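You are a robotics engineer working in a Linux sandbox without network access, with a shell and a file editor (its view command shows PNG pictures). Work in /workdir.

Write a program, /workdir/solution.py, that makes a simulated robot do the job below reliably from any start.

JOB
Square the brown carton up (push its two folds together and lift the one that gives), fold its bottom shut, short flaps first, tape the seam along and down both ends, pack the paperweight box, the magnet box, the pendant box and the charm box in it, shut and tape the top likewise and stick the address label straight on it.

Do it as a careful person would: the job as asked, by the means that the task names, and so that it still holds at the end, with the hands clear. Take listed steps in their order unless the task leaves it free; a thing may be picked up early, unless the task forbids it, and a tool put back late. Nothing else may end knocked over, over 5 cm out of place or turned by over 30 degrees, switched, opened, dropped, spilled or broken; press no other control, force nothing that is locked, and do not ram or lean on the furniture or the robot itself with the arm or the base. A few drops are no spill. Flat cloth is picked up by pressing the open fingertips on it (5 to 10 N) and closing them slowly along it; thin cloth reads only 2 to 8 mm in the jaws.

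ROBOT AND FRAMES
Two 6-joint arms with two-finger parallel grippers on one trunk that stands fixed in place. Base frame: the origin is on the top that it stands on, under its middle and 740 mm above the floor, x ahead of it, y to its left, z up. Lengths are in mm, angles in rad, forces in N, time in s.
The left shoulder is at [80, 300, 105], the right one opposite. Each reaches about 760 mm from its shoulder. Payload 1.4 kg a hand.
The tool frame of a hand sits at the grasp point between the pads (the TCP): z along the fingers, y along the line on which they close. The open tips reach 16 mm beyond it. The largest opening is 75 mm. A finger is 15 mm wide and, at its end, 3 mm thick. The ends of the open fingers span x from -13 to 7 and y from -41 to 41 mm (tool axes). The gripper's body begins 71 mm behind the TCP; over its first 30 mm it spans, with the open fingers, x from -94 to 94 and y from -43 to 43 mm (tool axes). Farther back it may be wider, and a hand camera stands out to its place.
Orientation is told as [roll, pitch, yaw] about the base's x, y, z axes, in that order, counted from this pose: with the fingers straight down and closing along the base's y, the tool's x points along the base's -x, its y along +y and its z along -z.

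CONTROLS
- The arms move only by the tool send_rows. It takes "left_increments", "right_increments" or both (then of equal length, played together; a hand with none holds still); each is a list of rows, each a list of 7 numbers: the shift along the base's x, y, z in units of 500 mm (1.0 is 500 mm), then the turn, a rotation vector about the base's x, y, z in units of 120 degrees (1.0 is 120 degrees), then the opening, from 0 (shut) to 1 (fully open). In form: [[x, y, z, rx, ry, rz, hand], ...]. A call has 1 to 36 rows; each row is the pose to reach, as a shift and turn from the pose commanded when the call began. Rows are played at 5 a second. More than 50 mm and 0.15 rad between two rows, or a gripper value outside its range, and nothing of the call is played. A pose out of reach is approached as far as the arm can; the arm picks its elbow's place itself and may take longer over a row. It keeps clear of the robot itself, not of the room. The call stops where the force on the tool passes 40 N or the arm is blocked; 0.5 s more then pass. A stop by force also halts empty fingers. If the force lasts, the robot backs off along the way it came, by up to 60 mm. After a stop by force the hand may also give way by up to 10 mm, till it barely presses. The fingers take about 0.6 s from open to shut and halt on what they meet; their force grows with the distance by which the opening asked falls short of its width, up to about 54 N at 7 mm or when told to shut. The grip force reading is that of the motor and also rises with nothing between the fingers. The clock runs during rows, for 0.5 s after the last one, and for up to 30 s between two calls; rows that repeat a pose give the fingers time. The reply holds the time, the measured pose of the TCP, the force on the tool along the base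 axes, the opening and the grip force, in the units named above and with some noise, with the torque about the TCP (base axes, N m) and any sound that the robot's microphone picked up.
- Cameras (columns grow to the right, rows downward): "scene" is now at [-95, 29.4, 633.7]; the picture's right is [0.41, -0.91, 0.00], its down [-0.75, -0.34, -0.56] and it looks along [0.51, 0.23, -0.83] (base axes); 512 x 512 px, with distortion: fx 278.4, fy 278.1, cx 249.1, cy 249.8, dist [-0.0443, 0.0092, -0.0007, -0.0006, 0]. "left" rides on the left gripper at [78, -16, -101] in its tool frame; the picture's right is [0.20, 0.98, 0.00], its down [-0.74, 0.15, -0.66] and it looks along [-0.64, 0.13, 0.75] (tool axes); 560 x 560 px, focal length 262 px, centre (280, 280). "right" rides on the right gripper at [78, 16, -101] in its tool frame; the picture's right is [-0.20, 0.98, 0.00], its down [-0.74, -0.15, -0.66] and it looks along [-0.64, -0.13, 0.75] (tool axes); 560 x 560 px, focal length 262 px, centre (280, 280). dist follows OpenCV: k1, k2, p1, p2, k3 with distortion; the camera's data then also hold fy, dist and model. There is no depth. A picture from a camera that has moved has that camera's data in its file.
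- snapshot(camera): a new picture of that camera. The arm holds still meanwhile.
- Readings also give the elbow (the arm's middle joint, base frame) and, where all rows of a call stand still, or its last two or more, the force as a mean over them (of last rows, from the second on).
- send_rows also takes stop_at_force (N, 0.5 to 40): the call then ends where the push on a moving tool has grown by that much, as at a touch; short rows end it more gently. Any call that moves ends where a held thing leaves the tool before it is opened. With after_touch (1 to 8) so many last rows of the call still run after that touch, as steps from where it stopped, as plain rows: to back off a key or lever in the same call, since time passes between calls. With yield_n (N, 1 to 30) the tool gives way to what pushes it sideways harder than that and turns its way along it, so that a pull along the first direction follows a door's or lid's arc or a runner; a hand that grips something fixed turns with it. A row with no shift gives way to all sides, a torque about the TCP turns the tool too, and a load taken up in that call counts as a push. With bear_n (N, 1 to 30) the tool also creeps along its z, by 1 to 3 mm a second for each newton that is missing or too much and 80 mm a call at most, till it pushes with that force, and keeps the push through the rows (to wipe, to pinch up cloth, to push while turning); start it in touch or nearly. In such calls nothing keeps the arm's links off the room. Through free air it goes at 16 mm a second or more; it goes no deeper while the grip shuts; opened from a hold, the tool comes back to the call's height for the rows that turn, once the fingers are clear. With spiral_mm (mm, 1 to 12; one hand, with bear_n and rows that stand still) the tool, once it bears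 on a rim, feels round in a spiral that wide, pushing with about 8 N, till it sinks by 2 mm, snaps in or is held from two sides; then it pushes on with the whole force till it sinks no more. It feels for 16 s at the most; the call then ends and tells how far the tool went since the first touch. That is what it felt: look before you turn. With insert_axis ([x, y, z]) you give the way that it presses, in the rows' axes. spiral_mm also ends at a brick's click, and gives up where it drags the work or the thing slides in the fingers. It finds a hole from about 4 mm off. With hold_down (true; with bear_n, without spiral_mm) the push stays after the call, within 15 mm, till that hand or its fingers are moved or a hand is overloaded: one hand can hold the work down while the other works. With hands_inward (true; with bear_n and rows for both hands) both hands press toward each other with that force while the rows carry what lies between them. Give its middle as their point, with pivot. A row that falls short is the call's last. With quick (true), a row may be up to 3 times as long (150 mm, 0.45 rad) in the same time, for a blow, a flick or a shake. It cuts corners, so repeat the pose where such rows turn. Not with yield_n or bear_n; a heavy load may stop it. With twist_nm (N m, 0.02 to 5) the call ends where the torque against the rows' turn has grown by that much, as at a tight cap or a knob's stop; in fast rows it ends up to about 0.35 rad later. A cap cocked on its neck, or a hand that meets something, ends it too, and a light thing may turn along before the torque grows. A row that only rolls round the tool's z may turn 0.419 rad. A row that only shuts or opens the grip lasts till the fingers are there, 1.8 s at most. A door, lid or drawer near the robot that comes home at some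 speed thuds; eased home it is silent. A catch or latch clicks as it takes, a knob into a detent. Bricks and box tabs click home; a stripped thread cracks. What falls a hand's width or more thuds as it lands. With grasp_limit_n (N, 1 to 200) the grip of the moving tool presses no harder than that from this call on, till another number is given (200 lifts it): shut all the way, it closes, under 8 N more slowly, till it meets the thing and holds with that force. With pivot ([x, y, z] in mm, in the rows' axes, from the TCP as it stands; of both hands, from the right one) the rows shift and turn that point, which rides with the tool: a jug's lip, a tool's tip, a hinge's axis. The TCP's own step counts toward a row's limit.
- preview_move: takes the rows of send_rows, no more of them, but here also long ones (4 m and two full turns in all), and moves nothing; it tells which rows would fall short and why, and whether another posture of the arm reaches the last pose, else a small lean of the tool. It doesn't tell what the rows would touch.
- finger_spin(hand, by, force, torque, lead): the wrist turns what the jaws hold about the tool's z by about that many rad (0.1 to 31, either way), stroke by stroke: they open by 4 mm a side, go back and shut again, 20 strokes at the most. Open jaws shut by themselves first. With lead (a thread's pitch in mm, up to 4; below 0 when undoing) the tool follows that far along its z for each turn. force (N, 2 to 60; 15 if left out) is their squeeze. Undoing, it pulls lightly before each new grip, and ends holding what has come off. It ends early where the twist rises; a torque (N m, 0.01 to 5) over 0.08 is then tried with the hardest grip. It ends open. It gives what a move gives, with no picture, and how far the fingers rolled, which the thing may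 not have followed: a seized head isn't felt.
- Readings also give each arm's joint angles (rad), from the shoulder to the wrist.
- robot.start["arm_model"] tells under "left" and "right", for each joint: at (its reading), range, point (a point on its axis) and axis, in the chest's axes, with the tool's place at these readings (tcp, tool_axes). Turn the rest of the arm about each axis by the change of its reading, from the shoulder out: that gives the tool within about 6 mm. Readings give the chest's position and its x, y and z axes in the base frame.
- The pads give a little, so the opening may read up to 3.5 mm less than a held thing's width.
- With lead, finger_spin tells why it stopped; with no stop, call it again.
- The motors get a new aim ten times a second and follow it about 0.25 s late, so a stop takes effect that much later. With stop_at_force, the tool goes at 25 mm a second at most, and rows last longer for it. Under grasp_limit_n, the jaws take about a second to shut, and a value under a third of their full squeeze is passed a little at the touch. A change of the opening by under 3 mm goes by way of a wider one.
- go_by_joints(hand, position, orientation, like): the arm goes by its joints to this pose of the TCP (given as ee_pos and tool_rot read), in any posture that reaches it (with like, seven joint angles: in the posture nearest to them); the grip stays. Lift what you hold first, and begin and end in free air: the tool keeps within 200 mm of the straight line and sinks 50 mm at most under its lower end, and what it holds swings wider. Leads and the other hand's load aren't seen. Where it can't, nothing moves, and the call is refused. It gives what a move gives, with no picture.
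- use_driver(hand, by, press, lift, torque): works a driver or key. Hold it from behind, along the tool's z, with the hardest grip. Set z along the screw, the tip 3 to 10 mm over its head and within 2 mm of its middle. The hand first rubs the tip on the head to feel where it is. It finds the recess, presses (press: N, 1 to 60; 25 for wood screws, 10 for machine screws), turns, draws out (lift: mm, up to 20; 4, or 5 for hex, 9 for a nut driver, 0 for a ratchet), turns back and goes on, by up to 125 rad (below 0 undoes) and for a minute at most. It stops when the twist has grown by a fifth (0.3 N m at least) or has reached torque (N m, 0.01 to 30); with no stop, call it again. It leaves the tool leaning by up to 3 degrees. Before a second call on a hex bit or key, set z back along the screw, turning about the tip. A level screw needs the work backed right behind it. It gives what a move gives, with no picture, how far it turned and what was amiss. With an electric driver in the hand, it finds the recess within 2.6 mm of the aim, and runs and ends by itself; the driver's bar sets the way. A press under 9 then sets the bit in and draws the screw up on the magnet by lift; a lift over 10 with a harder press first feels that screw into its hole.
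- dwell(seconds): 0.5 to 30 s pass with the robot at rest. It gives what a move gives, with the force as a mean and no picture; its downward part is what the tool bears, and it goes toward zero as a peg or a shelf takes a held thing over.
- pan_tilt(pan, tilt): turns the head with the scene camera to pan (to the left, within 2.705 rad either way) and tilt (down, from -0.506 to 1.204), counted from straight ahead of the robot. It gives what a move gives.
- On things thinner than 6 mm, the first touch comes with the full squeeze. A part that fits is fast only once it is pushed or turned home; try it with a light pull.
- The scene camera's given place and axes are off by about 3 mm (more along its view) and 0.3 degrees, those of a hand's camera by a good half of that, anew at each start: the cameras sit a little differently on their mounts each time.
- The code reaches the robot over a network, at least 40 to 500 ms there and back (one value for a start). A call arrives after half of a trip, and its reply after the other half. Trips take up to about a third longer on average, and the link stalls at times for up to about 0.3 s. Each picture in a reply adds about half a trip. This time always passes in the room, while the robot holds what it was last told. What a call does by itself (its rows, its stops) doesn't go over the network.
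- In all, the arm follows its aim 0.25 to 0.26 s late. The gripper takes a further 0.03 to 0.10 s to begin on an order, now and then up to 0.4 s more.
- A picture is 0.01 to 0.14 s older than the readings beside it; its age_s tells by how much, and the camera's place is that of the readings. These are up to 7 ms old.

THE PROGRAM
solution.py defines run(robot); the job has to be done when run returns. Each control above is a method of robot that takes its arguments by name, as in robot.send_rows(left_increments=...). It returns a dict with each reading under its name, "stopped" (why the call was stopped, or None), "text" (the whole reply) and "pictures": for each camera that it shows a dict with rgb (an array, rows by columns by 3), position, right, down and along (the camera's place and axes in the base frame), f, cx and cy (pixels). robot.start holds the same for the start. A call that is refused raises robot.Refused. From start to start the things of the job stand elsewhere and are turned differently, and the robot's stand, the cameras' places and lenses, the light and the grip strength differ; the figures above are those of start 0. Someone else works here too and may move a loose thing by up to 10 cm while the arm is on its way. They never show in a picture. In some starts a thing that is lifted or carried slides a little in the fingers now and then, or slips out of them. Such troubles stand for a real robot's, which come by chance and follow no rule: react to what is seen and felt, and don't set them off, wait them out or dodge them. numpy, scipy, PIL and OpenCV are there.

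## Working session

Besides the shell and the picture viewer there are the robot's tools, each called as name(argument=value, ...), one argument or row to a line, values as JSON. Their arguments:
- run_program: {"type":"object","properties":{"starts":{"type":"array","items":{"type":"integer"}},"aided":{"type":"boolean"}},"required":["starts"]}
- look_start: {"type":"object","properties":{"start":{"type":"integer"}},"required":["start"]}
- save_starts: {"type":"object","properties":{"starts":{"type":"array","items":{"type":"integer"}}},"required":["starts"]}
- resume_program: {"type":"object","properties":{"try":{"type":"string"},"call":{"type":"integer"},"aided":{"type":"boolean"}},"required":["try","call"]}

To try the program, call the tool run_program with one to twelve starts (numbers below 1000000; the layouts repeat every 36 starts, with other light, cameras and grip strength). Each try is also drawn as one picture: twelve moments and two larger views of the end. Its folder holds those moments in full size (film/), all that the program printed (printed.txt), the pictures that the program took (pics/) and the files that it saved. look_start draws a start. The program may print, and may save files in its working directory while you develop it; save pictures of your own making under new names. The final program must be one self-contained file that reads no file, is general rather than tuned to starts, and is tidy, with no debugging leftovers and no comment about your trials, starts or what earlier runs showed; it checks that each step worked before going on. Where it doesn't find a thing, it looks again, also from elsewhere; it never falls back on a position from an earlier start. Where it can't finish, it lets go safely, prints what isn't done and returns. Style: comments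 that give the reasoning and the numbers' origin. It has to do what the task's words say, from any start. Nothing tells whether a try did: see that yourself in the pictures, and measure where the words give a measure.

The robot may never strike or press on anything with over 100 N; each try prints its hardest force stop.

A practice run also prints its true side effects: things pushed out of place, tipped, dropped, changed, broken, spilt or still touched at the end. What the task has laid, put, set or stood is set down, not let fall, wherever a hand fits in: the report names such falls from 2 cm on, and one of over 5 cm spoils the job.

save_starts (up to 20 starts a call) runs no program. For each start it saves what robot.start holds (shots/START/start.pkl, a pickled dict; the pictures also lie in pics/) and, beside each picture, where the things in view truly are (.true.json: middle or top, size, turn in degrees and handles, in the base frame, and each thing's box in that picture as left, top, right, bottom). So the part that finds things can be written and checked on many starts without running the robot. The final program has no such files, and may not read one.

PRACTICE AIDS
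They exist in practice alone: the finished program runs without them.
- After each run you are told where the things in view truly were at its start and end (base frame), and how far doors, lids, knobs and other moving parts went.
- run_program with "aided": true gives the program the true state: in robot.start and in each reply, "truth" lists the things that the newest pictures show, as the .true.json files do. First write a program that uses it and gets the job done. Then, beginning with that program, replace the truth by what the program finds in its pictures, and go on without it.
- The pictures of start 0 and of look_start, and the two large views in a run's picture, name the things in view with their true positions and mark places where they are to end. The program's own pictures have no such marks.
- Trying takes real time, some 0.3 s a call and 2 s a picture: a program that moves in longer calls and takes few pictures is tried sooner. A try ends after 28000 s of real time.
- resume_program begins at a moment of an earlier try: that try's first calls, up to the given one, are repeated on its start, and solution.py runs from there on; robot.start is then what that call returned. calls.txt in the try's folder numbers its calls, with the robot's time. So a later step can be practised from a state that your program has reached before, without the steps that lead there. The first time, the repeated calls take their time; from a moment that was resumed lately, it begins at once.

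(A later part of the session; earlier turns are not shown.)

```bash
cd /workdir && cat src/a_core.py
```

```text
import numpy as np
import cv2
from scipy import ndimage, optimize
from scipy.spatial.transform import Rotation

# ---------------------------------------------------------------- geometry (mm, rad, N)

HANDS = ('left', 'right')
X, Y, UP = np.eye(3)
DEG = np.pi / 180
POINTING_DOWN = np.diag([-1., 1., -1.])     # the tool's axes at roll = pitch = yaw = 0


class Trouble(Exception):
    """A step didn't work."""


def vec(*a):
    return np.array(a, float)


def norm(v):
    return float(np.linalg.norm(v))


def unit(v):
    return np.asarray(v, float) / norm(v)


def heading(a):
    return vec(np.cos(a), np.sin(a), 0)


def angle_of(v):
    return float(np.arctan2(v[1], v[0]))


def wrap(a, period=2 * np.pi):
    return (a + period / 2) % period - period / 2


def turn(v):
    """Rotation matrix of a rotation vector."""
    return cv2.Rodrigues(np.asarray(v, float))[0]


def turn_of(R):
    return Rotation.from_matrix(R).as_rotvec()


def frame(z, x):
    """Axes with this z, and with x as near to the given one as can be."""
    z = unit(z)
    x = unit(x - z * (z @ x))
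    return np.column_stack([x, np.cross(z, x), z])


def down(yaw, lean=0., toward=None):
    """Fingers down and closing across yaw, the tips leaning out toward a heading (yaw unless given)."""
    toward = yaw if toward is None else toward
    return turn(-lean * heading(toward + np.pi / 2)) @ turn(yaw * UP) @ POINTING_DOWN


# ---------------------------------------------------------------- the arms

# Link lengths and joint ranges are those of robot.start["arm_model"], with both arms in one sign convention.
NOMINAL_BASE = {'left': vec(60, 300, 105), 'right': vec(60, -300, 105)}
BASE = dict(NOMINAL_BASE)
UPPER_ARM, FOREARM, FOREARM_BEND, WRIST = 264., 252.2, 0.2402, 74.
TCP_FROM_WRIST = vec(44, 0, 166.2)
LOW = vec(-2.583, -1.536, 0.035, -1.536, -1.536, -2.059)
HIGH = vec(2.583, 2.059, 3.054, 1.536, 1.536, 2.059)
STIFFNESS = vec(80, 80, 80, 10, 10, 10) * 1000      # N mm per rad: joint lag against the torque read
TIP = vec(0, 0, 16)                                 # the fingertips in the tool frame


def chain(hand, q):
    """TCP, tool axes, and a point on and the axis of each joint."""
    A = turn(q[0] * UP)
    shoulder = BASE[hand] + 20 * A[:, 0]
    elbow = shoulder + A @ turn(q[1] * Y) @ UP * UPPER_ARM
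    pitch = elbow + A @ turn((q[1] + q[2] - FOREARM_BEND) * Y) @ UP * FOREARM
    H = A @ turn((q[1] + q[2] + q[3]) * Y)
    wrist = pitch + WRIST * H[:, 2]
    R = H @ turn(q[4] * X) @ turn(q[5] * UP)
    points = np.array([BASE[hand], shoulder, elbow, pitch, wrist, wrist])
    axes = np.array([UP, A[:, 1], A[:, 1], A[:, 1], H[:, 0], R[:, 2]])
    return wrist + R @ TCP_FROM_WRIST, R, points, axes


def joints_for(hand, p, R):
    """The joint angles for a pose, and how far they are from the ends of their ranges (below 0: out of reach)."""
    d = p - R @ TCP_FROM_WRIST - BASE[hand]
    yaw = angle_of(d)
    M = turn(-yaw * UP) @ R
    pitch = (np.arctan2(M[0, 2], M[2, 2]) + np.pi / 4) % (2 * np.pi) - np.pi / 4
    out, up = np.hypot(d[0], d[1]) - 20 - WRIST * np.sin(pitch), d[2] - WRIST * np.cos(pitch)
    span = np.hypot(out, up)
    bend = np.arccos(np.clip((span ** 2 - UPPER_ARM ** 2 - FOREARM ** 2) / (2 * UPPER_ARM * FOREARM), -1, 1))
    shoulder = np.arctan2(out, up) - np.arctan2(FOREARM * np.sin(bend), UPPER_ARM + FOREARM * np.cos(bend))
    elbow = bend + FOREARM_BEND
    q = vec(yaw, shoulder, elbow, pitch - shoulder - elbow, np.arcsin(np.clip(-M[1, 2], -1, 1)),
            np.arctan2(M[1, 0], M[1, 1]))
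    return q, min((q - LOW).min(), (HIGH - q).min(), (UPPER_ARM + FOREARM - span) / 100)


def reach(hand, aim):
    """joints_for an aim. High up or far out, the wrist can't bend enough for the fingers to point down: they then
    lean outward about the aim's point, till the wrist has 0.1 rad to spare."""
    R = aim.R
    for _ in range(30):
        q, margin = joints_for(hand, aim.p - R @ aim.at, R)
        over = q[3] - (HIGH[3] - .1)
        if over < .001:
            break
        R = turn(-min(.4 * over, .06) * heading(q[0] + np.pi / 2)) @ R
    return q, margin


def torques(hand, q, force, at):
    """Joint torques with which the arm pushes with force at a point of the tool."""
    p, R, points, axes = chain(hand, q)
    return np.cross(axes, p + R @ at - points) @ force


def bearing(hand, p):
    return angle_of(p - BASE[hand])


class Aim:
    """Where a point of the tool (the fingertips unless given) is to be, the tool's axes, the opening in mm (None:
    as it is) and the force with which that point is to push there."""

    def __init__(self, p, R, gap=None, push=(0, 0, 0), at=TIP):
        self.p, self.R, self.gap, self.push, self.at = np.array(p, float), R, gap, np.array(push, float), at

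    def but(self, shift=0., **changes):
        a = Aim(self.p + shift, self.R, self.gap, self.push, self.at)
        a.__dict__.update(changes)
        return a

    def back(self, by):
        """The same, drawn back along the fingers and not pushing."""
        return self.but(-by * self.R[:, 2], push=np.zeros(3))


# Balls (x, y, z, radius) that cover a finger and the rest of the hand, in the tool frame, and the camera's mast.
# The sizes are those of the robot's own parts as its cameras show them.
FINGER_BALLS = np.array([(-2, 2, 7, 9), (-8, 3, -12, 15), (-18, 4, -38, 24), (-55, 2, -47, 19), (-80, 2, -54, 13)], float)
HAND_BALLS = np.array([(x, y, -77, 24) for x in (-10, -44, -77) for y in (-25, 25)]
                      + [(-44, 0, -120, 34), (-44, 0, -166, 36), (25, 0, -118, 12), (52, 0, -113, 17)], float)
CAMERA_BALL = {'left': vec(86, -17, -111, 22), 'right': vec(86, 17, -111, 22)}
MAST_BALLS = np.array([(0, 0, 30, 52), (0, 0, 90, 48), (-130, 0, 640, 90)]
                      + [(-160 * t, 0, 130 + 490 * t, 24) for t in np.linspace(0, 1, 14)])
ARM_BALLS = 16      # the last balls of Arms.balls: from the wrist's motor back to the foot


def gaps_between(A, B):
    return np.linalg.norm(A[:, None, :3] - B[None, :, :3], axis=2) - A[:, None, 3] - B[None, :, 3]


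class Block:
    """An upright box to keep clear of: its middle on the table, heading, length, width and height."""

    def __init__(self, middle, yaw, *size):
        self.middle, self.R, self.half = vec(*middle[:2], size[2] / 2), turn(yaw * UP), vec(*size) / 2

    def gaps(self, balls):
        d = np.abs((balls[:, :3] - self.middle) @ self.R) - self.half
        return np.linalg.norm(np.maximum(d, 0), axis=1) + np.minimum(d.max(1), 0) - balls[:, 3]


class Arms:
    """Moves both arms. The joints are springs of known stiffness, so a force is had by commanding the joints
    beyond the pose by torque / stiffness, and a surface is felt by how far the tool stays behind. All angles kept
    here are true ones: the reading plus that joint's offset."""

    def __init__(self, robot):
        self.robot, self.reply = robot, robot.start
        self.offset = {h: np.zeros(6) for h in HANDS}
        self.shift = {h: np.zeros(3) for h in HANDS}
        self.sent = {h: self.joints(h) for h in HANDS}
        self.aim = {h: Aim(self.point(h), self.axes(h), 75.) for h in HANDS}
        self.load = dict.fromkeys(HANDS)            # weight of a held tool and where in the tool frame it acts
        self.held = dict.fromkeys(HANDS, np.zeros((0, 4)))      # balls that cover what the hand holds
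        self.blocks = {}

    def call(self, name, **arguments):
        self.reply = getattr(self.robot, name)(**arguments)
        return self.reply

    def joints(self, hand):
        R = Rotation.from_euler('xyz', self.reply[hand + '_tool_rot']).as_matrix() @ POINTING_DOWN
        return joints_for(hand, self.reply[hand + '_ee_pos'] + self.shift[hand], R)[0] + self.offset[hand]

    def axes(self, hand):
        return chain(hand, self.joints(hand))[1]

    def point(self, hand, at=TIP):
        p, R = chain(hand, self.joints(hand))[:2]
        return p + R @ at

    def gap(self, hand):
        return self.reply[hand + '_gripper_width']

    def force(self, hand):
        return np.array(self.reply[hand + '_ft_force'])

    def set_offset(self, hand, offset, shift):
        self.shift[hand], BASE[hand] = shift, NOMINAL_BASE[hand] + shift
        self.sent[hand] = self.sent[hand] + offset - self.offset[hand]
        self.offset[hand] = offset
        self.aim[hand] = Aim(*chain(hand, self.sent[hand])[:2], self.aim[hand].gap, at=0 * X)

    def command(self, hand, aim):
        q, margin = reach(hand, aim)
        if margin < -0.1:
            raise Trouble(f'the {hand} hand cannot reach {aim.p.round()} {q.round(2)}')
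        torque = torques(hand, q, aim.push, aim.at)
        if self.load[hand]:
            torque = torque + torques(hand, q, self.load[hand][0] * UP, self.load[hand][1])
        return np.clip(q + torque / STIFFNESS, LOW + .02 + self.offset[hand], HIGH - .02 + self.offset[hand])

    def between(self, hand, start, q0, end, t, by_joints):
        if by_joints:
            return q0 + t * (self.command(hand, end) - q0)
        p0 = start.p + start.R @ (end.at - start.at)
        R = turn(t * turn_of(end.R @ start.R.T)) @ start.R
        aim = Aim(p0 + t * (end.p - p0), R, None, start.push + t * (end.push - start.push), end.at)
        return self.command(hand, aim) + (1 - t) * (q0 - self.command(hand, start))     # a change of load fades in

    def move(self, left=None, right=None, speed=150., spin=.65, by_joints=False, rest=0):
        """Takes each hand through an aim or a list of aims; the two lists are kept in step. Speeds are per
        second; rest is a number of rows for which the last pose is kept."""
        ways = {h: w if isinstance(w, list) else [w] for h, w in zip(HANDS, (left, right)) if w is not None}
        rows, last = {h: [] for h in ways}, dict(self.sent)
        for i in range(max(map(len, ways.values()))):
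            ends = {h: w[min(i, len(w) - 1)] for h, w in ways.items()}
            ends = {h: a if a.gap is not None else a.but(gap=self.aim[h].gap) for h, a in ends.items()}
            count = 1
            while True:
                part = {h: [self.between(h, self.aim[h], last[h], ends[h], (k + 1) / count, by_joints)
                            for k in range(count)] for h in ways}
                over = max(self.excess(h, [last[h]] + part[h], speed, spin) for h in ways)
                if over <= 1:
                    break
                if count > 150:
                    raise Trouble('the way to a pose passes a twist of the wrist')
                count = max(count + 1, int(np.ceil(count * over)))
            for h in ways:
                gaps = np.linspace(self.aim[h].gap, ends[h].gap, count + 1)[1:]
                rows[h] += zip(part[h], gaps)
                self.aim[h], last[h] = ends[h], part[h][-1]
        self.play({h: r + r[-1:] * rest for h, r in rows.items()})

    def as_read(self, hand, q):
        p, R = chain(hand, q - self.offset[hand])[:2]
        return p - self.shift[hand], R

    def excess(self, hand, qs, speed, spin):
        """The longest of these rows, in parts of what is allowed (five rows a second, 50 mm and 0.15 rad at most)."""
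        poses = [self.as_read(hand, q) for q in qs]
        return max(max(norm(b[0] - a[0]) / min(speed / 5, 49), norm(turn_of(b[1] @ a[1].T)) / min(spin / 5, .148))
                   for a, b in zip(poses, poses[1:]))

    def play(self, rows):
        for first in range(0, len(next(iter(rows.values()))), 36):
            arguments = {}
            for h, r in rows.items():
                p0, R0 = self.as_read(h, self.sent[h])
                arguments[h + '_increments'] = [
                    [*((p - p0) / 500).tolist(), *(turn_of(R @ R0.T) / (120 * DEG)).tolist(), float(gap / 75)]
                    for (p, R), gap in ((self.as_read(h, q), gap) for q, gap in r[first:first + 36])]
                self.sent[h] = r[first:first + 36][-1][0]
            reply = self.call('send_rows', **arguments)
            if reply['stopped'] or 'out of reach' in reply['text']:
                why = reply['stopped'] or next(s for s in reply['text'].split('\n') if 'out of reach' in s)
                for h in rows:
                    self.relax(h)
                raise Trouble(f'a move ended early ({why})')

    def relax(self, hand):
        """After a call that ended early, makes the commanded pose a known one again: where the hand is."""
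        self.aim[hand] = Aim(self.point(hand), self.axes(hand), self.aim[hand].gap)
        self.sent[hand] = self.command(hand, self.aim[hand])
        p, R = self.as_read(hand, self.sent[hand])
        try:
            self.call('go_by_joints', hand=hand, position=p.tolist(),
                      orientation=Rotation.from_matrix(R @ POINTING_DOWN).as_euler('xyz').tolist())
        except self.robot.Refused:
            self.sent[hand] = self.joints(hand)

    def grip(self, hand, gap):
        self.move(**{hand: self.aim[hand].but(gap=gap)}, rest=3)

    def balls(self, hand, q, gap=None):
        """Balls that cover the arm and what it holds."""
        p, R, (foot, shoulder, elbow, pitch, wrist, _), axes = chain(hand, q)
        finger = FINGER_BALLS + vec(0, (self.aim[hand].gap if gap is None else gap) / 2, 0, 0)
        tool = np.vstack([self.held[hand], finger, finger * vec(1, -1, 1, 1), HAND_BALLS, CAMERA_BALL[hand]])
        forearm = turn(FOREARM_BEND * axes[1]) @ (pitch - elbow) * np.cos(FOREARM_BEND)     # it is set off the elbow
        arm = [(*(wrist - 58 * axes[4]), 44), (*((pitch + wrist) / 2 - 40 * axes[4]), 38), (*pitch, 40)]
        arm += [(*(pitch - t * forearm), 34) for t in (.17, .34, .5, .67, .84)] + [(*(pitch - forearm), 46), (*elbow, 46)]
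        arm += [(*(elbow + t * (shoulder - elbow)), 36) for t in (.2, .4, .6, .8, 1)] + [(*(foot - 55 * UP), 46)]
        return np.vstack([np.c_[p + tool[:, :3] @ R.T, tool[:, 3]], arm])

    def clearances(self, hand, q, fixed, gap=None):
        """Gaps to the table, to what stands behind the robot, to fixed balls, to the arm itself, to the space over
        the arm's foot (where a pose no longer fixes the posture) and to each block."""
        B = self.balls(hand, q, gap)
        out = (chain(hand, q)[2][4] - BASE[hand]) @ heading(q[0])
        return vec((B[:-3, 2] - B[:-3, 3]).min(), (B[:, 0] - B[:, 3]).min() + 170, gaps_between(B, fixed).min(),
                   gaps_between(B[:-ARM_BALLS], B[-7:]).min(), out - 130,
                   *(k.gaps(B[:-2]).min() for k in self.blocks.values()))

    def fixed_balls(self, hand):
        other = HANDS[hand == 'left']
        return np.vstack([MAST_BALLS, self.balls(other, self.sent[other])])

    def route(self, hand, aim):
        """Joint angles through which the arm gets to an aim, 25 mm clear of everything (less only of what it is
        nearer to at the start or the end): straight, or else by the shortest of random detours."""
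        start, end, fixed = self.sent[hand], self.command(hand, aim), self.fixed_balls(hand)
        gap = max(self.aim[hand].gap, aim.gap or 0)
        at_end = self.clearances(hand, end, fixed, gap)
        if at_end[2] < 3:
            raise Trouble(f'the {hand} hand has no room at {aim.p.round()}')
        need = np.minimum(25, np.minimum(self.clearances(hand, start, fixed, gap), at_end) - 2)
        lever = vec(500, 500, 400, 250, 200, 150)       # mm that a part of the hand moves per rad of each joint

        def length(way):
            return sum(norm((b - a) * lever) for a, b in zip(way, way[1:]))

        def free(a, b):
            steps = int(length([a, b]) / 20) + 2
            order = sorted(range(1, steps + 1), key=lambda k: -(k & -k))        # coarse ones first
            return all((self.clearances(hand, a + (b - a) * k / steps, fixed, gap) >= need).all() for k in order)

        if free(start, end):
            return []
        chance = np.random.default_rng(0)
        for spread, count in ((100, 1), (200, 1), (120, 2), (250, 2), (400, 2)):
            ways = [[start, *(np.clip(start + (end - start) * t + chance.normal(size=6) * spread / lever,
                                      LOW + .12, HIGH - .12) for t in ((chance.random(),), (0, 1))[count - 1]), end]
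                    for _ in range(250)]
            for way in sorted(ways, key=length):
                if all(free(a, b) for a, b in zip(way, way[1:])):
                    return way[1:-1]
        raise Trouble(f'there is no free way for the {hand} hand to {aim.p.round()}')

    def travel(self, **aims):
        """Takes the hands to these aims round whatever is in the way, one after the other."""
        order = list(aims)
        try:
            detour = self.route(order[0], aims[order[0]])
        except Trouble:
            order.reverse()
            detour = self.route(order[0], aims[order[0]])
        for h in order:
            detour = detour if h == order[0] else self.route(h, aims[h])
            self.move(**{h: [Aim(*chain(h, q)[:2], at=0 * X) for q in detour] + [aims[h]]},
                      by_joints=True, speed=230, spin=.73)
```

```bash
cd /workdir && cat dev/dv.py dev/ex4.py solution.py
```

```text
"""dev harness: loads src/*.py into this namespace; checkpoints, truth"""
import glob,pickle,sys,os,time,traceback
for _f in sorted(glob.glob('/workdir/src/[a-z]_*.py')): exec(compile(open(_f).read(),_f,'exec'),globals())
np.set_printoptions(precision=1,suppress=True,linewidth=220)
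class Spy:
    def __init__(s,robot,n=0,T=None):
        s._r=robot; s.start=robot.start; s.Refused=robot.Refused; s.n=n; s.T=T or {}; s.fresh={}; s.note(robot.start)
    def note(s,r):
        if r.get('pictures') or r is s.start:
            s.fresh={t['name'].replace('brown carton ',''):t for t in r.get('truth',[]) or []}; s.T.update(s.fresh)
    def __getattr__(s,name):
        def f(**kw):
            r=getattr(s._r,name)(**kw); s.n+=1; s.note(r)
            ex=[l for l in r['text'].split('\n') if l and not l.startswith(('time','left_','right_','chest','head pan','left joints','right joints','stops so')) and 'changed by as much' not in l and name!='snapshot']
            if ex: print('  >>',s.n,' | '.join(ex)[:300])
            return r
        return f
def begin(robot,cls,resume=None):
    sys.stdout=open('log.txt','w',buffering=1)
    if resume:
        d=glob.glob(f'/workdir/runs/{int(resume[0]):03d}_*')[0]
        st=pickle.load(open(f'{d}/ck_{resume[1]}.pkl','rb'))
        spy=Spy(robot,st.pop('_n'),st.pop('_T')); b=cls.__new__(cls); b.__dict__.update(dict(offset={h:np.zeros(6) for h in HANDS},held=dict.fromkeys(HANDS,np.zeros((0,4))),blocks={},shift={h:np.zeros(3) for h in HANDS})); b.__dict__.update(st); b.robot=spy; BASE.update({h:NOMINAL_BASE[h]+b.shift[h] for h in HANDS})
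    else: b=cls(Spy(robot))
    return b
def ck(b,name):
    d={k:v for k,v in b.__dict__.items() if k!='robot' and not callable(v)}; d['_n']=b.robot.n; d['_T']=b.robot.T
    pickle.dump(d,open(f'ck_{name}.pkl','wb')); print('CHECKPOINT',name,'call',b.robot.n,'t',b.reply['time'])
def show(b,*hs,tag=''):
    for h in hs or HANDS:
        a=b.aim[h]; p=b.point(h,a.at)
        print(f' [{b.robot.n}] {tag} {h[0]} at',p,'off',p-a.p,turn_of(b.axes(h)@a.R.T)/DEG,'F',b.force(h),'gap',b.gap(h))
def snap(b,cam='scene'): return b.robot.snapshot(camera=cam)['pictures'][cam]
def angles(b,tag='',cam='scene'):
    snap(b,cam); T=b.robot.fresh
    c=T.get('brown carton',{})
    print('   ANG',tag,' '.join(''.join(x[0] for x in k.split()[:2])+f"={t['now']:.0f}" for k,t in sorted(T.items()) if 'now' in t),'| front',c.get('centre'),c.get('yaw'),c.get('tilt'),'inside',T.get('inside',{}).get('top'),T.get('inside',{}).get('yaw'))
def tr(b,*names,cam='scene'):
    if cam: snap(b,cam)
    for k,t in b.robot.fresh.items():
        if any(n in k for n in names): print('   ',k,{a:v for a,v in t.items() if a not in('name','box','size','moves','shut_open')})
def guard(f):
    def g(robot):
        try: f(robot)
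        except Exception: traceback.print_exc(file=sys.stdout)
    return g
def fixcam(c,h,off,q=None):
    """hand picture's camera corrected by joint offsets (tool pose recovered from the camera's own data)"""
    s=1 if h=='left' else -1
    M=np.column_stack([unit(vec(s*.2,.98,0)),unit(vec(-.74,s*.15,-.66)),unit(vec(-.64,s*.13,.75))]); M=Rotation.from_matrix(M).as_matrix()
    A=np.column_stack([c['right'],c['down'],c['along']]); R=A@M.T; o=vec(78,-16*s,-101); p=np.array(c['position'])-R@o
    q=joints_for(h,p,R)[0]; p2,R2=chain(h,q+off)[:2]; A2=R2@M
    return dict(c,position=p2+R2@o,right=A2[:,0],down=A2[:,1],along=A2[:,2])
from ex3 import *
GUN_BALLS=np.array([(77,-26.5,0,56),(181,32,-2,27),(165,5,0,28),(140,-10,0,35),(-30,0,0,16),(-65,0,0,16),(-100,0,0,16)],float)
def press_more(b):
    C,a=upright(b)
    def at(*x,**k): return {h:long_aim(h,C,a,*x,**k) for h in HANDS}
    def go(*ws,**k): b.move(**{h:[w[h] for w in ws] for h in HANDS},**k)
    for f in (6,9): go(at(95,f,rho=52),speed=70); rep(b); show(b)
    go(at(85),at(60),speed=60); go(at(30,0,30)); rep(b)
def hold(b,f=12):
    C,a=upright(b); b.blocks['carton']=Block(C,a,207,147,C[2]+50); H=holder(C,a,f)
    b.move(left=b.aim['left'].but(40*UP+50*Y)); b.travel(right=H.but(75*UP,push=0*X)); b.move(right=H,speed=60); rep(b); show(b,'right'); snap(b,'right')
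def take_gun(b):
    g=b.robot.T['red tape gun']; A=gun_aim(g['centre'],g['yaw']*DEG)
    b.travel(left=A.but(130*UP)); snap(b,'left'); g=b.robot.T['red tape gun']; A=gun_aim(g['centre'],g['yaw']*DEG); b.gun_home=A
    b.move(left=A.but(60*UP)); b.move(left=A,speed=100); b.grip('left',0); show(b,'left')
    b.load['left']=(4.5,vec(45,0,0)); b.move(left=A.but(130*UP,gap=0)); b.held['left']=GUN_BALLS; b.blocks.pop('gun')
def recal(b):
    b.set_offset('left',vec(.2,1.1,-.6,-2.7,0,-1.4)*DEG,vec(-17,1.5,.3)); b.set_offset('right',vec(-.2,.7,0,-1.5,0,-1)*DEG,vec(-5.5,2,0))
def gun_at(P,a,beta,f=0*X,at=vec(169,33,-2)):
    s=heading(a); return Aim(P,frame(heading(a-np.pi/2),-(np.cos(beta*DEG)*s+np.sin(beta*DEG)*UP)),0,f,at)
def gun_rep(b,tag=''):
    C,R=true_box(b); snap(b,'left'); g=b.robot.T['red tape gun']; c=vec(*g['centre']); d=vec(*g['handles'][0])-c; beta=np.arctan2(d[2],d[0])+10.1*DEG
    P=c-141*vec(np.cos(beta),0,np.sin(beta))+50*vec(np.sin(beta),0,-np.cos(beta)); a=b.aim['left']
    print('   ',tag,'roller-C',(P-C).round(),'beta',round(beta/DEG),'tilt',g['tilt'],'model',(b.point('left',a.at)-C).round(),'off',(b.point('left',a.at)-a.p).round(),'F',b.force('left'),'Fr',b.force('right'),[k for k in b.robot.fresh if 'tape' in k and 'gun' not in k] or '')
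def gun_at(P,a,beta,f=0*X,at=vec(181,32,-2)):
    s=heading(a); return Aim(P,frame(heading(a-np.pi/2),-(np.cos(beta*DEG)*s+np.sin(beta*DEG)*UP)),0,f,at)
def gun_rep(b,tag=''):
    C,R=true_box(b); e=R[:,0]*np.sign(R[0,0]); n=np.cross(UP,e); snap(b,'left'); g=b.robot.T['red tape gun']; c=vec(*g['centre']); d=vec(*g['handles'][0])-c; beta=np.arctan2(d[2],d@e)+10.1*DEG
    P=c-141*(np.cos(beta)*e+np.sin(beta)*UP)+50*(np.sin(beta)*e-np.cos(beta)*UP)-141*(d@n)/94*n; a=b.aim['left']; M=np.column_stack([e,n,UP])
    print('   ',tag,'roller-C',((P-C)@M).round(),'beta',round(beta/DEG),'tilt',g['tilt'],'model',((b.point('left',a.at)-C)@M).round(),'off',((b.point('left',a.at)-a.p)@M).round(),'F',b.force('left'),'Fr',b.force('right'),[k for k in b.robot.fresh if 'tape' in k and 'gun' not in k] or '')
def yaw_by_flap(b,to,end):
    C,R=true_box(b); n=R[:,0]*np.sign(R[1,0]); a=angle_of(n)-np.pi/2; C=C*vec(1,1,0)
    def at(C,a,g): return Aim(C+71.5*heading(a)+212*UP,down(a-np.pi/2,50*DEG),g)
    b.move(right=b.aim['right'].but(-70*Y+20*UP),left=b.aim['left'].but(60*UP+30*Y))
    b.move(left=at(C,a,60).back(70),by_joints=True); b.move(left=at(C,a,60),speed=100); b.grip('left',0); show(b,'left')
    b.move(left=[at(C+t*(vec(*to,0)-C),a+t*(np.pi/2+end-a),0) for t in(.25,.5,.75,1)]); rep(b); show(b,'left')
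    b.grip('left',50); b.move(left=b.aim['left'].back(70)); rep(b)
def longs(b):
    C,a=upright(b); b.blocks['carton']=Block(C,a,207,147,C[2]+70)
    def at(*x,**k): return {h:long_aim(h,C,a,*x,**k) for h in HANDS}
    def go(*ws,**k): b.move(**{h:[w[h] for w in ws] for h in HANDS},**k)
    b.move(left=b.aim['left'].but(40*UP)); b.travel(**at(0,0,30))
    go(at(0,0),at(15,2),at(40,3),at(70,4.5),at(92,7,rho=52),speed=70); rep(b)
    go(at(85),at(60),at(30,0,30),speed=80); rep(b)
def tape1(b):
    C,a=upright(b); e,n=heading(a),heading(a+np.pi/2); C=C+2.5*UP; b.blocks['carton']=Block(C,a,207,147,C[2])
    G=lambda x,z,beta,f=0*X:gun_at(C+x*e+z*UP,a,beta,f)
    b.travel(left=G(-150,40,95)); b.move(left=G(-130,-55,100)); gun_rep(b)
    b.move(left=G(-116,-55,100,3*e),speed=50); gun_rep(b)
    b.move(left=G(-116,-5,100,3*e),speed=50); gun_rep(b)
    b.move(left=[G(-103.5-12.5*np.cos(t),12.5*np.sin(t),100,3*np.cos(t)*e-5*np.sin(t)*UP) for t in (.5,1,1.57)]+[G(-60,12.5,95,-7*UP)],speed=50); gun_rep(b)
    H=holder(C,a); b.move(right=[H.but(30*UP,push=0*X),H.but(70*UP-120*n,push=0*X)])
    b.move(left=G(50,12.5,50,-7*UP),speed=60); gun_rep(b)
    H=Aim(C-50*e-25*n,down(a+75*DEG,30*DEG),30,-12*UP)
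    b.move(right=[H.but(50*UP-100*n,push=0*X),H.but(30*UP,push=0*X)],by_joints=True); b.move(right=H,speed=60); show(b,'right')
    b.move(left=G(95,12.5,30,-6*UP),speed=50); gun_rep(b)
    b.move(left=[G(103.5+12.5*np.sin(t),12.5*np.cos(t),30-15*t/1.57,-4*(np.sin(t)*e+np.cos(t)*UP)) for t in (0,.5,1,1.57)],speed=40); gun_rep(b); ck(b,'corner')
    b.move(left=G(116,-55,12,-4*e),speed=40); gun_rep(b); ck(b,'down')
    return G,e
GUN_BALLS=np.array([(77+26*np.cos(t),-26+26*np.sin(t),0,33) for t in np.arange(8)*np.pi/4]+[(181,32,-12,16),(181,32,12,16),(168,5,-12,16),(168,5,12,16),(145,10,0,30),(-30,0,0,16),(-65,0,0,16),(-100,0,0,16)],float)
def holder(C,a,f=14,along=30,back=0): return Aim(C+along*heading(a)+2*UP,down(a+45*DEG,20*DEG),75,-f*UP-back*heading(a))
def heard(b): return 'rip' in b.reply['text']
def heard(b): return [l for l in b.reply['text'].split('\n') if l.startswith('heard')]
def tape2(b,rep=gun_rep):
    C,a=upright(b); e,n=heading(a),heading(a+np.pi/2); C=C+2.5*UP; M=np.column_stack([e,n,UP])
    G=lambda x,z,beta,f=0*X:gun_at(C+x*e+z*UP,a,beta,f)
    def now(): return ((b.point('left',b.aim['left'].at)-C)@M)[::2]
    b.move(left=G(-135,-50,100)); b.move(left=G(-116,-50,100,6*e),right=holder(C,a,back=2.5),speed=50,rest=3); xw=now()[0]
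    b.move(left=G(xw,-12,100,5*e+3*UP),speed=50); print(heard(b),now()); xw=now()[0]; z=-12
    while now()[0]<xw+5 and z<40:
        z+=6; b.move(left=G(xw,z,100,4.5*e+3*UP)); print('  up',z,now())
    x,z=now(); zt=z+12.5-np.sqrt(max(12.5**2-max(12.5-(x-xw),0)**2,0)); rep(b)
    b.move(left=[G(xw+15,zt,100,3*e-4*UP),G(xw+55,zt,95,3*e-7*UP)],right=holder(C,a),speed=50); zt=now()[1]; rep(b)
    H=holder(C,a); b.move(right=[H.but(30*UP,push=0*X),H.but(70*UP-130*n,push=0*X)])
    b.move(left=G(50,zt,50,2*e-7*UP),speed=60); rep(b)
    H=Aim(C-50*e-25*n,down(a+75*DEG,30*DEG),30,-12*UP)
    b.move(right=[H.but(50*UP-100*n,push=0*X),H.but(30*UP,push=0*X)],by_joints=True); b.move(right=H,speed=60); show(b,'right')
    x=90; b.move(left=G(x,now()[1],25,2*e-6*UP),speed=50); rep(b); zt=now()[1]
    while now()[1]>zt-5 and x<140:
        x+=6; b.move(left=G(x,zt,25,2*e-5*UP)); print('  out',x,now())
    x,z=now(); xf=x+12.5-np.sqrt(max(12.5**2-max(12.5-(zt-z),0)**2,0)); rep(b); ck(b,'corner')
    b.move(left=[G(xf,zt-15,20,-4*e-3*UP),G(xf,zt-68,12,-5*e-2*UP)],speed=45); rep(b); b.far=(C,a,now()[0],zt-68); ck(b,'down')
import sys; sys.path.insert(0,'/workdir/dev')
from ex4 import *
@guard
def run(robot):
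    b=begin(robot,Arms,(53,'wall'))
    C,a=upright(b); e,n=heading(a),heading(a+np.pi/2); C=C+2.5*UP; M=np.column_stack([e,n,UP])
    G=lambda x,z,beta,f=0*X:gun_at(C+x*e+z*UP,a,beta,f)
    def now(): return ((b.point('left',b.aim['left'].at)-C)@M).round()
    # wall: same as the failed run, but in small steps
    b.move(left=G(-116,-50,100,6*e),right=holder(C,a,back=2.5),speed=50,rest=3); print(now()); gun_rep(b)
    for z in (-42,-34,-26,-18): b.move(left=G(-117,z,100,6*e),speed=40); print(z,now(),heard(b))
    b.move(left=G(-117,-12,100),right=holder(C,a)); print(now()); b.move(left=[G(-119,24,100),G(-100,24,100),G(-98,18,100,7*UP*-1)],speed=50); print(now(),heard(b)); gun_rep(b)
    b.move(left=G(-75,18,95,-7*UP),speed=40); print(now(),heard(b))
    H=holder(C,a); b.move(right=[H.but(30*UP,push=0*X),H.but(70*UP-130*n,push=0*X)])
    b.move(left=G(-55,18,70,-7*UP),speed=60); print(now(),heard(b)); gun_rep(b); ck(b,'ontop')
    b.move(left=[G(-55,22,70),G(-25,22,60)],speed=60); print('gap',now(),heard(b)); gun_rep(b)
    b.move(left=[G(-25,18,60,-7*UP),G(-5,18,55,-7*UP)],speed=60); print(now(),heard(b)); gun_rep(b)
    for x,f in((15,5),(35,4),(55,3),(75,2)):
        b.move(left=[b.aim['left'].but(push=-f*UP),G(x,16,55,-f*UP)],speed=40); print(f,now(),heard(b)); gun_rep(b)
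```

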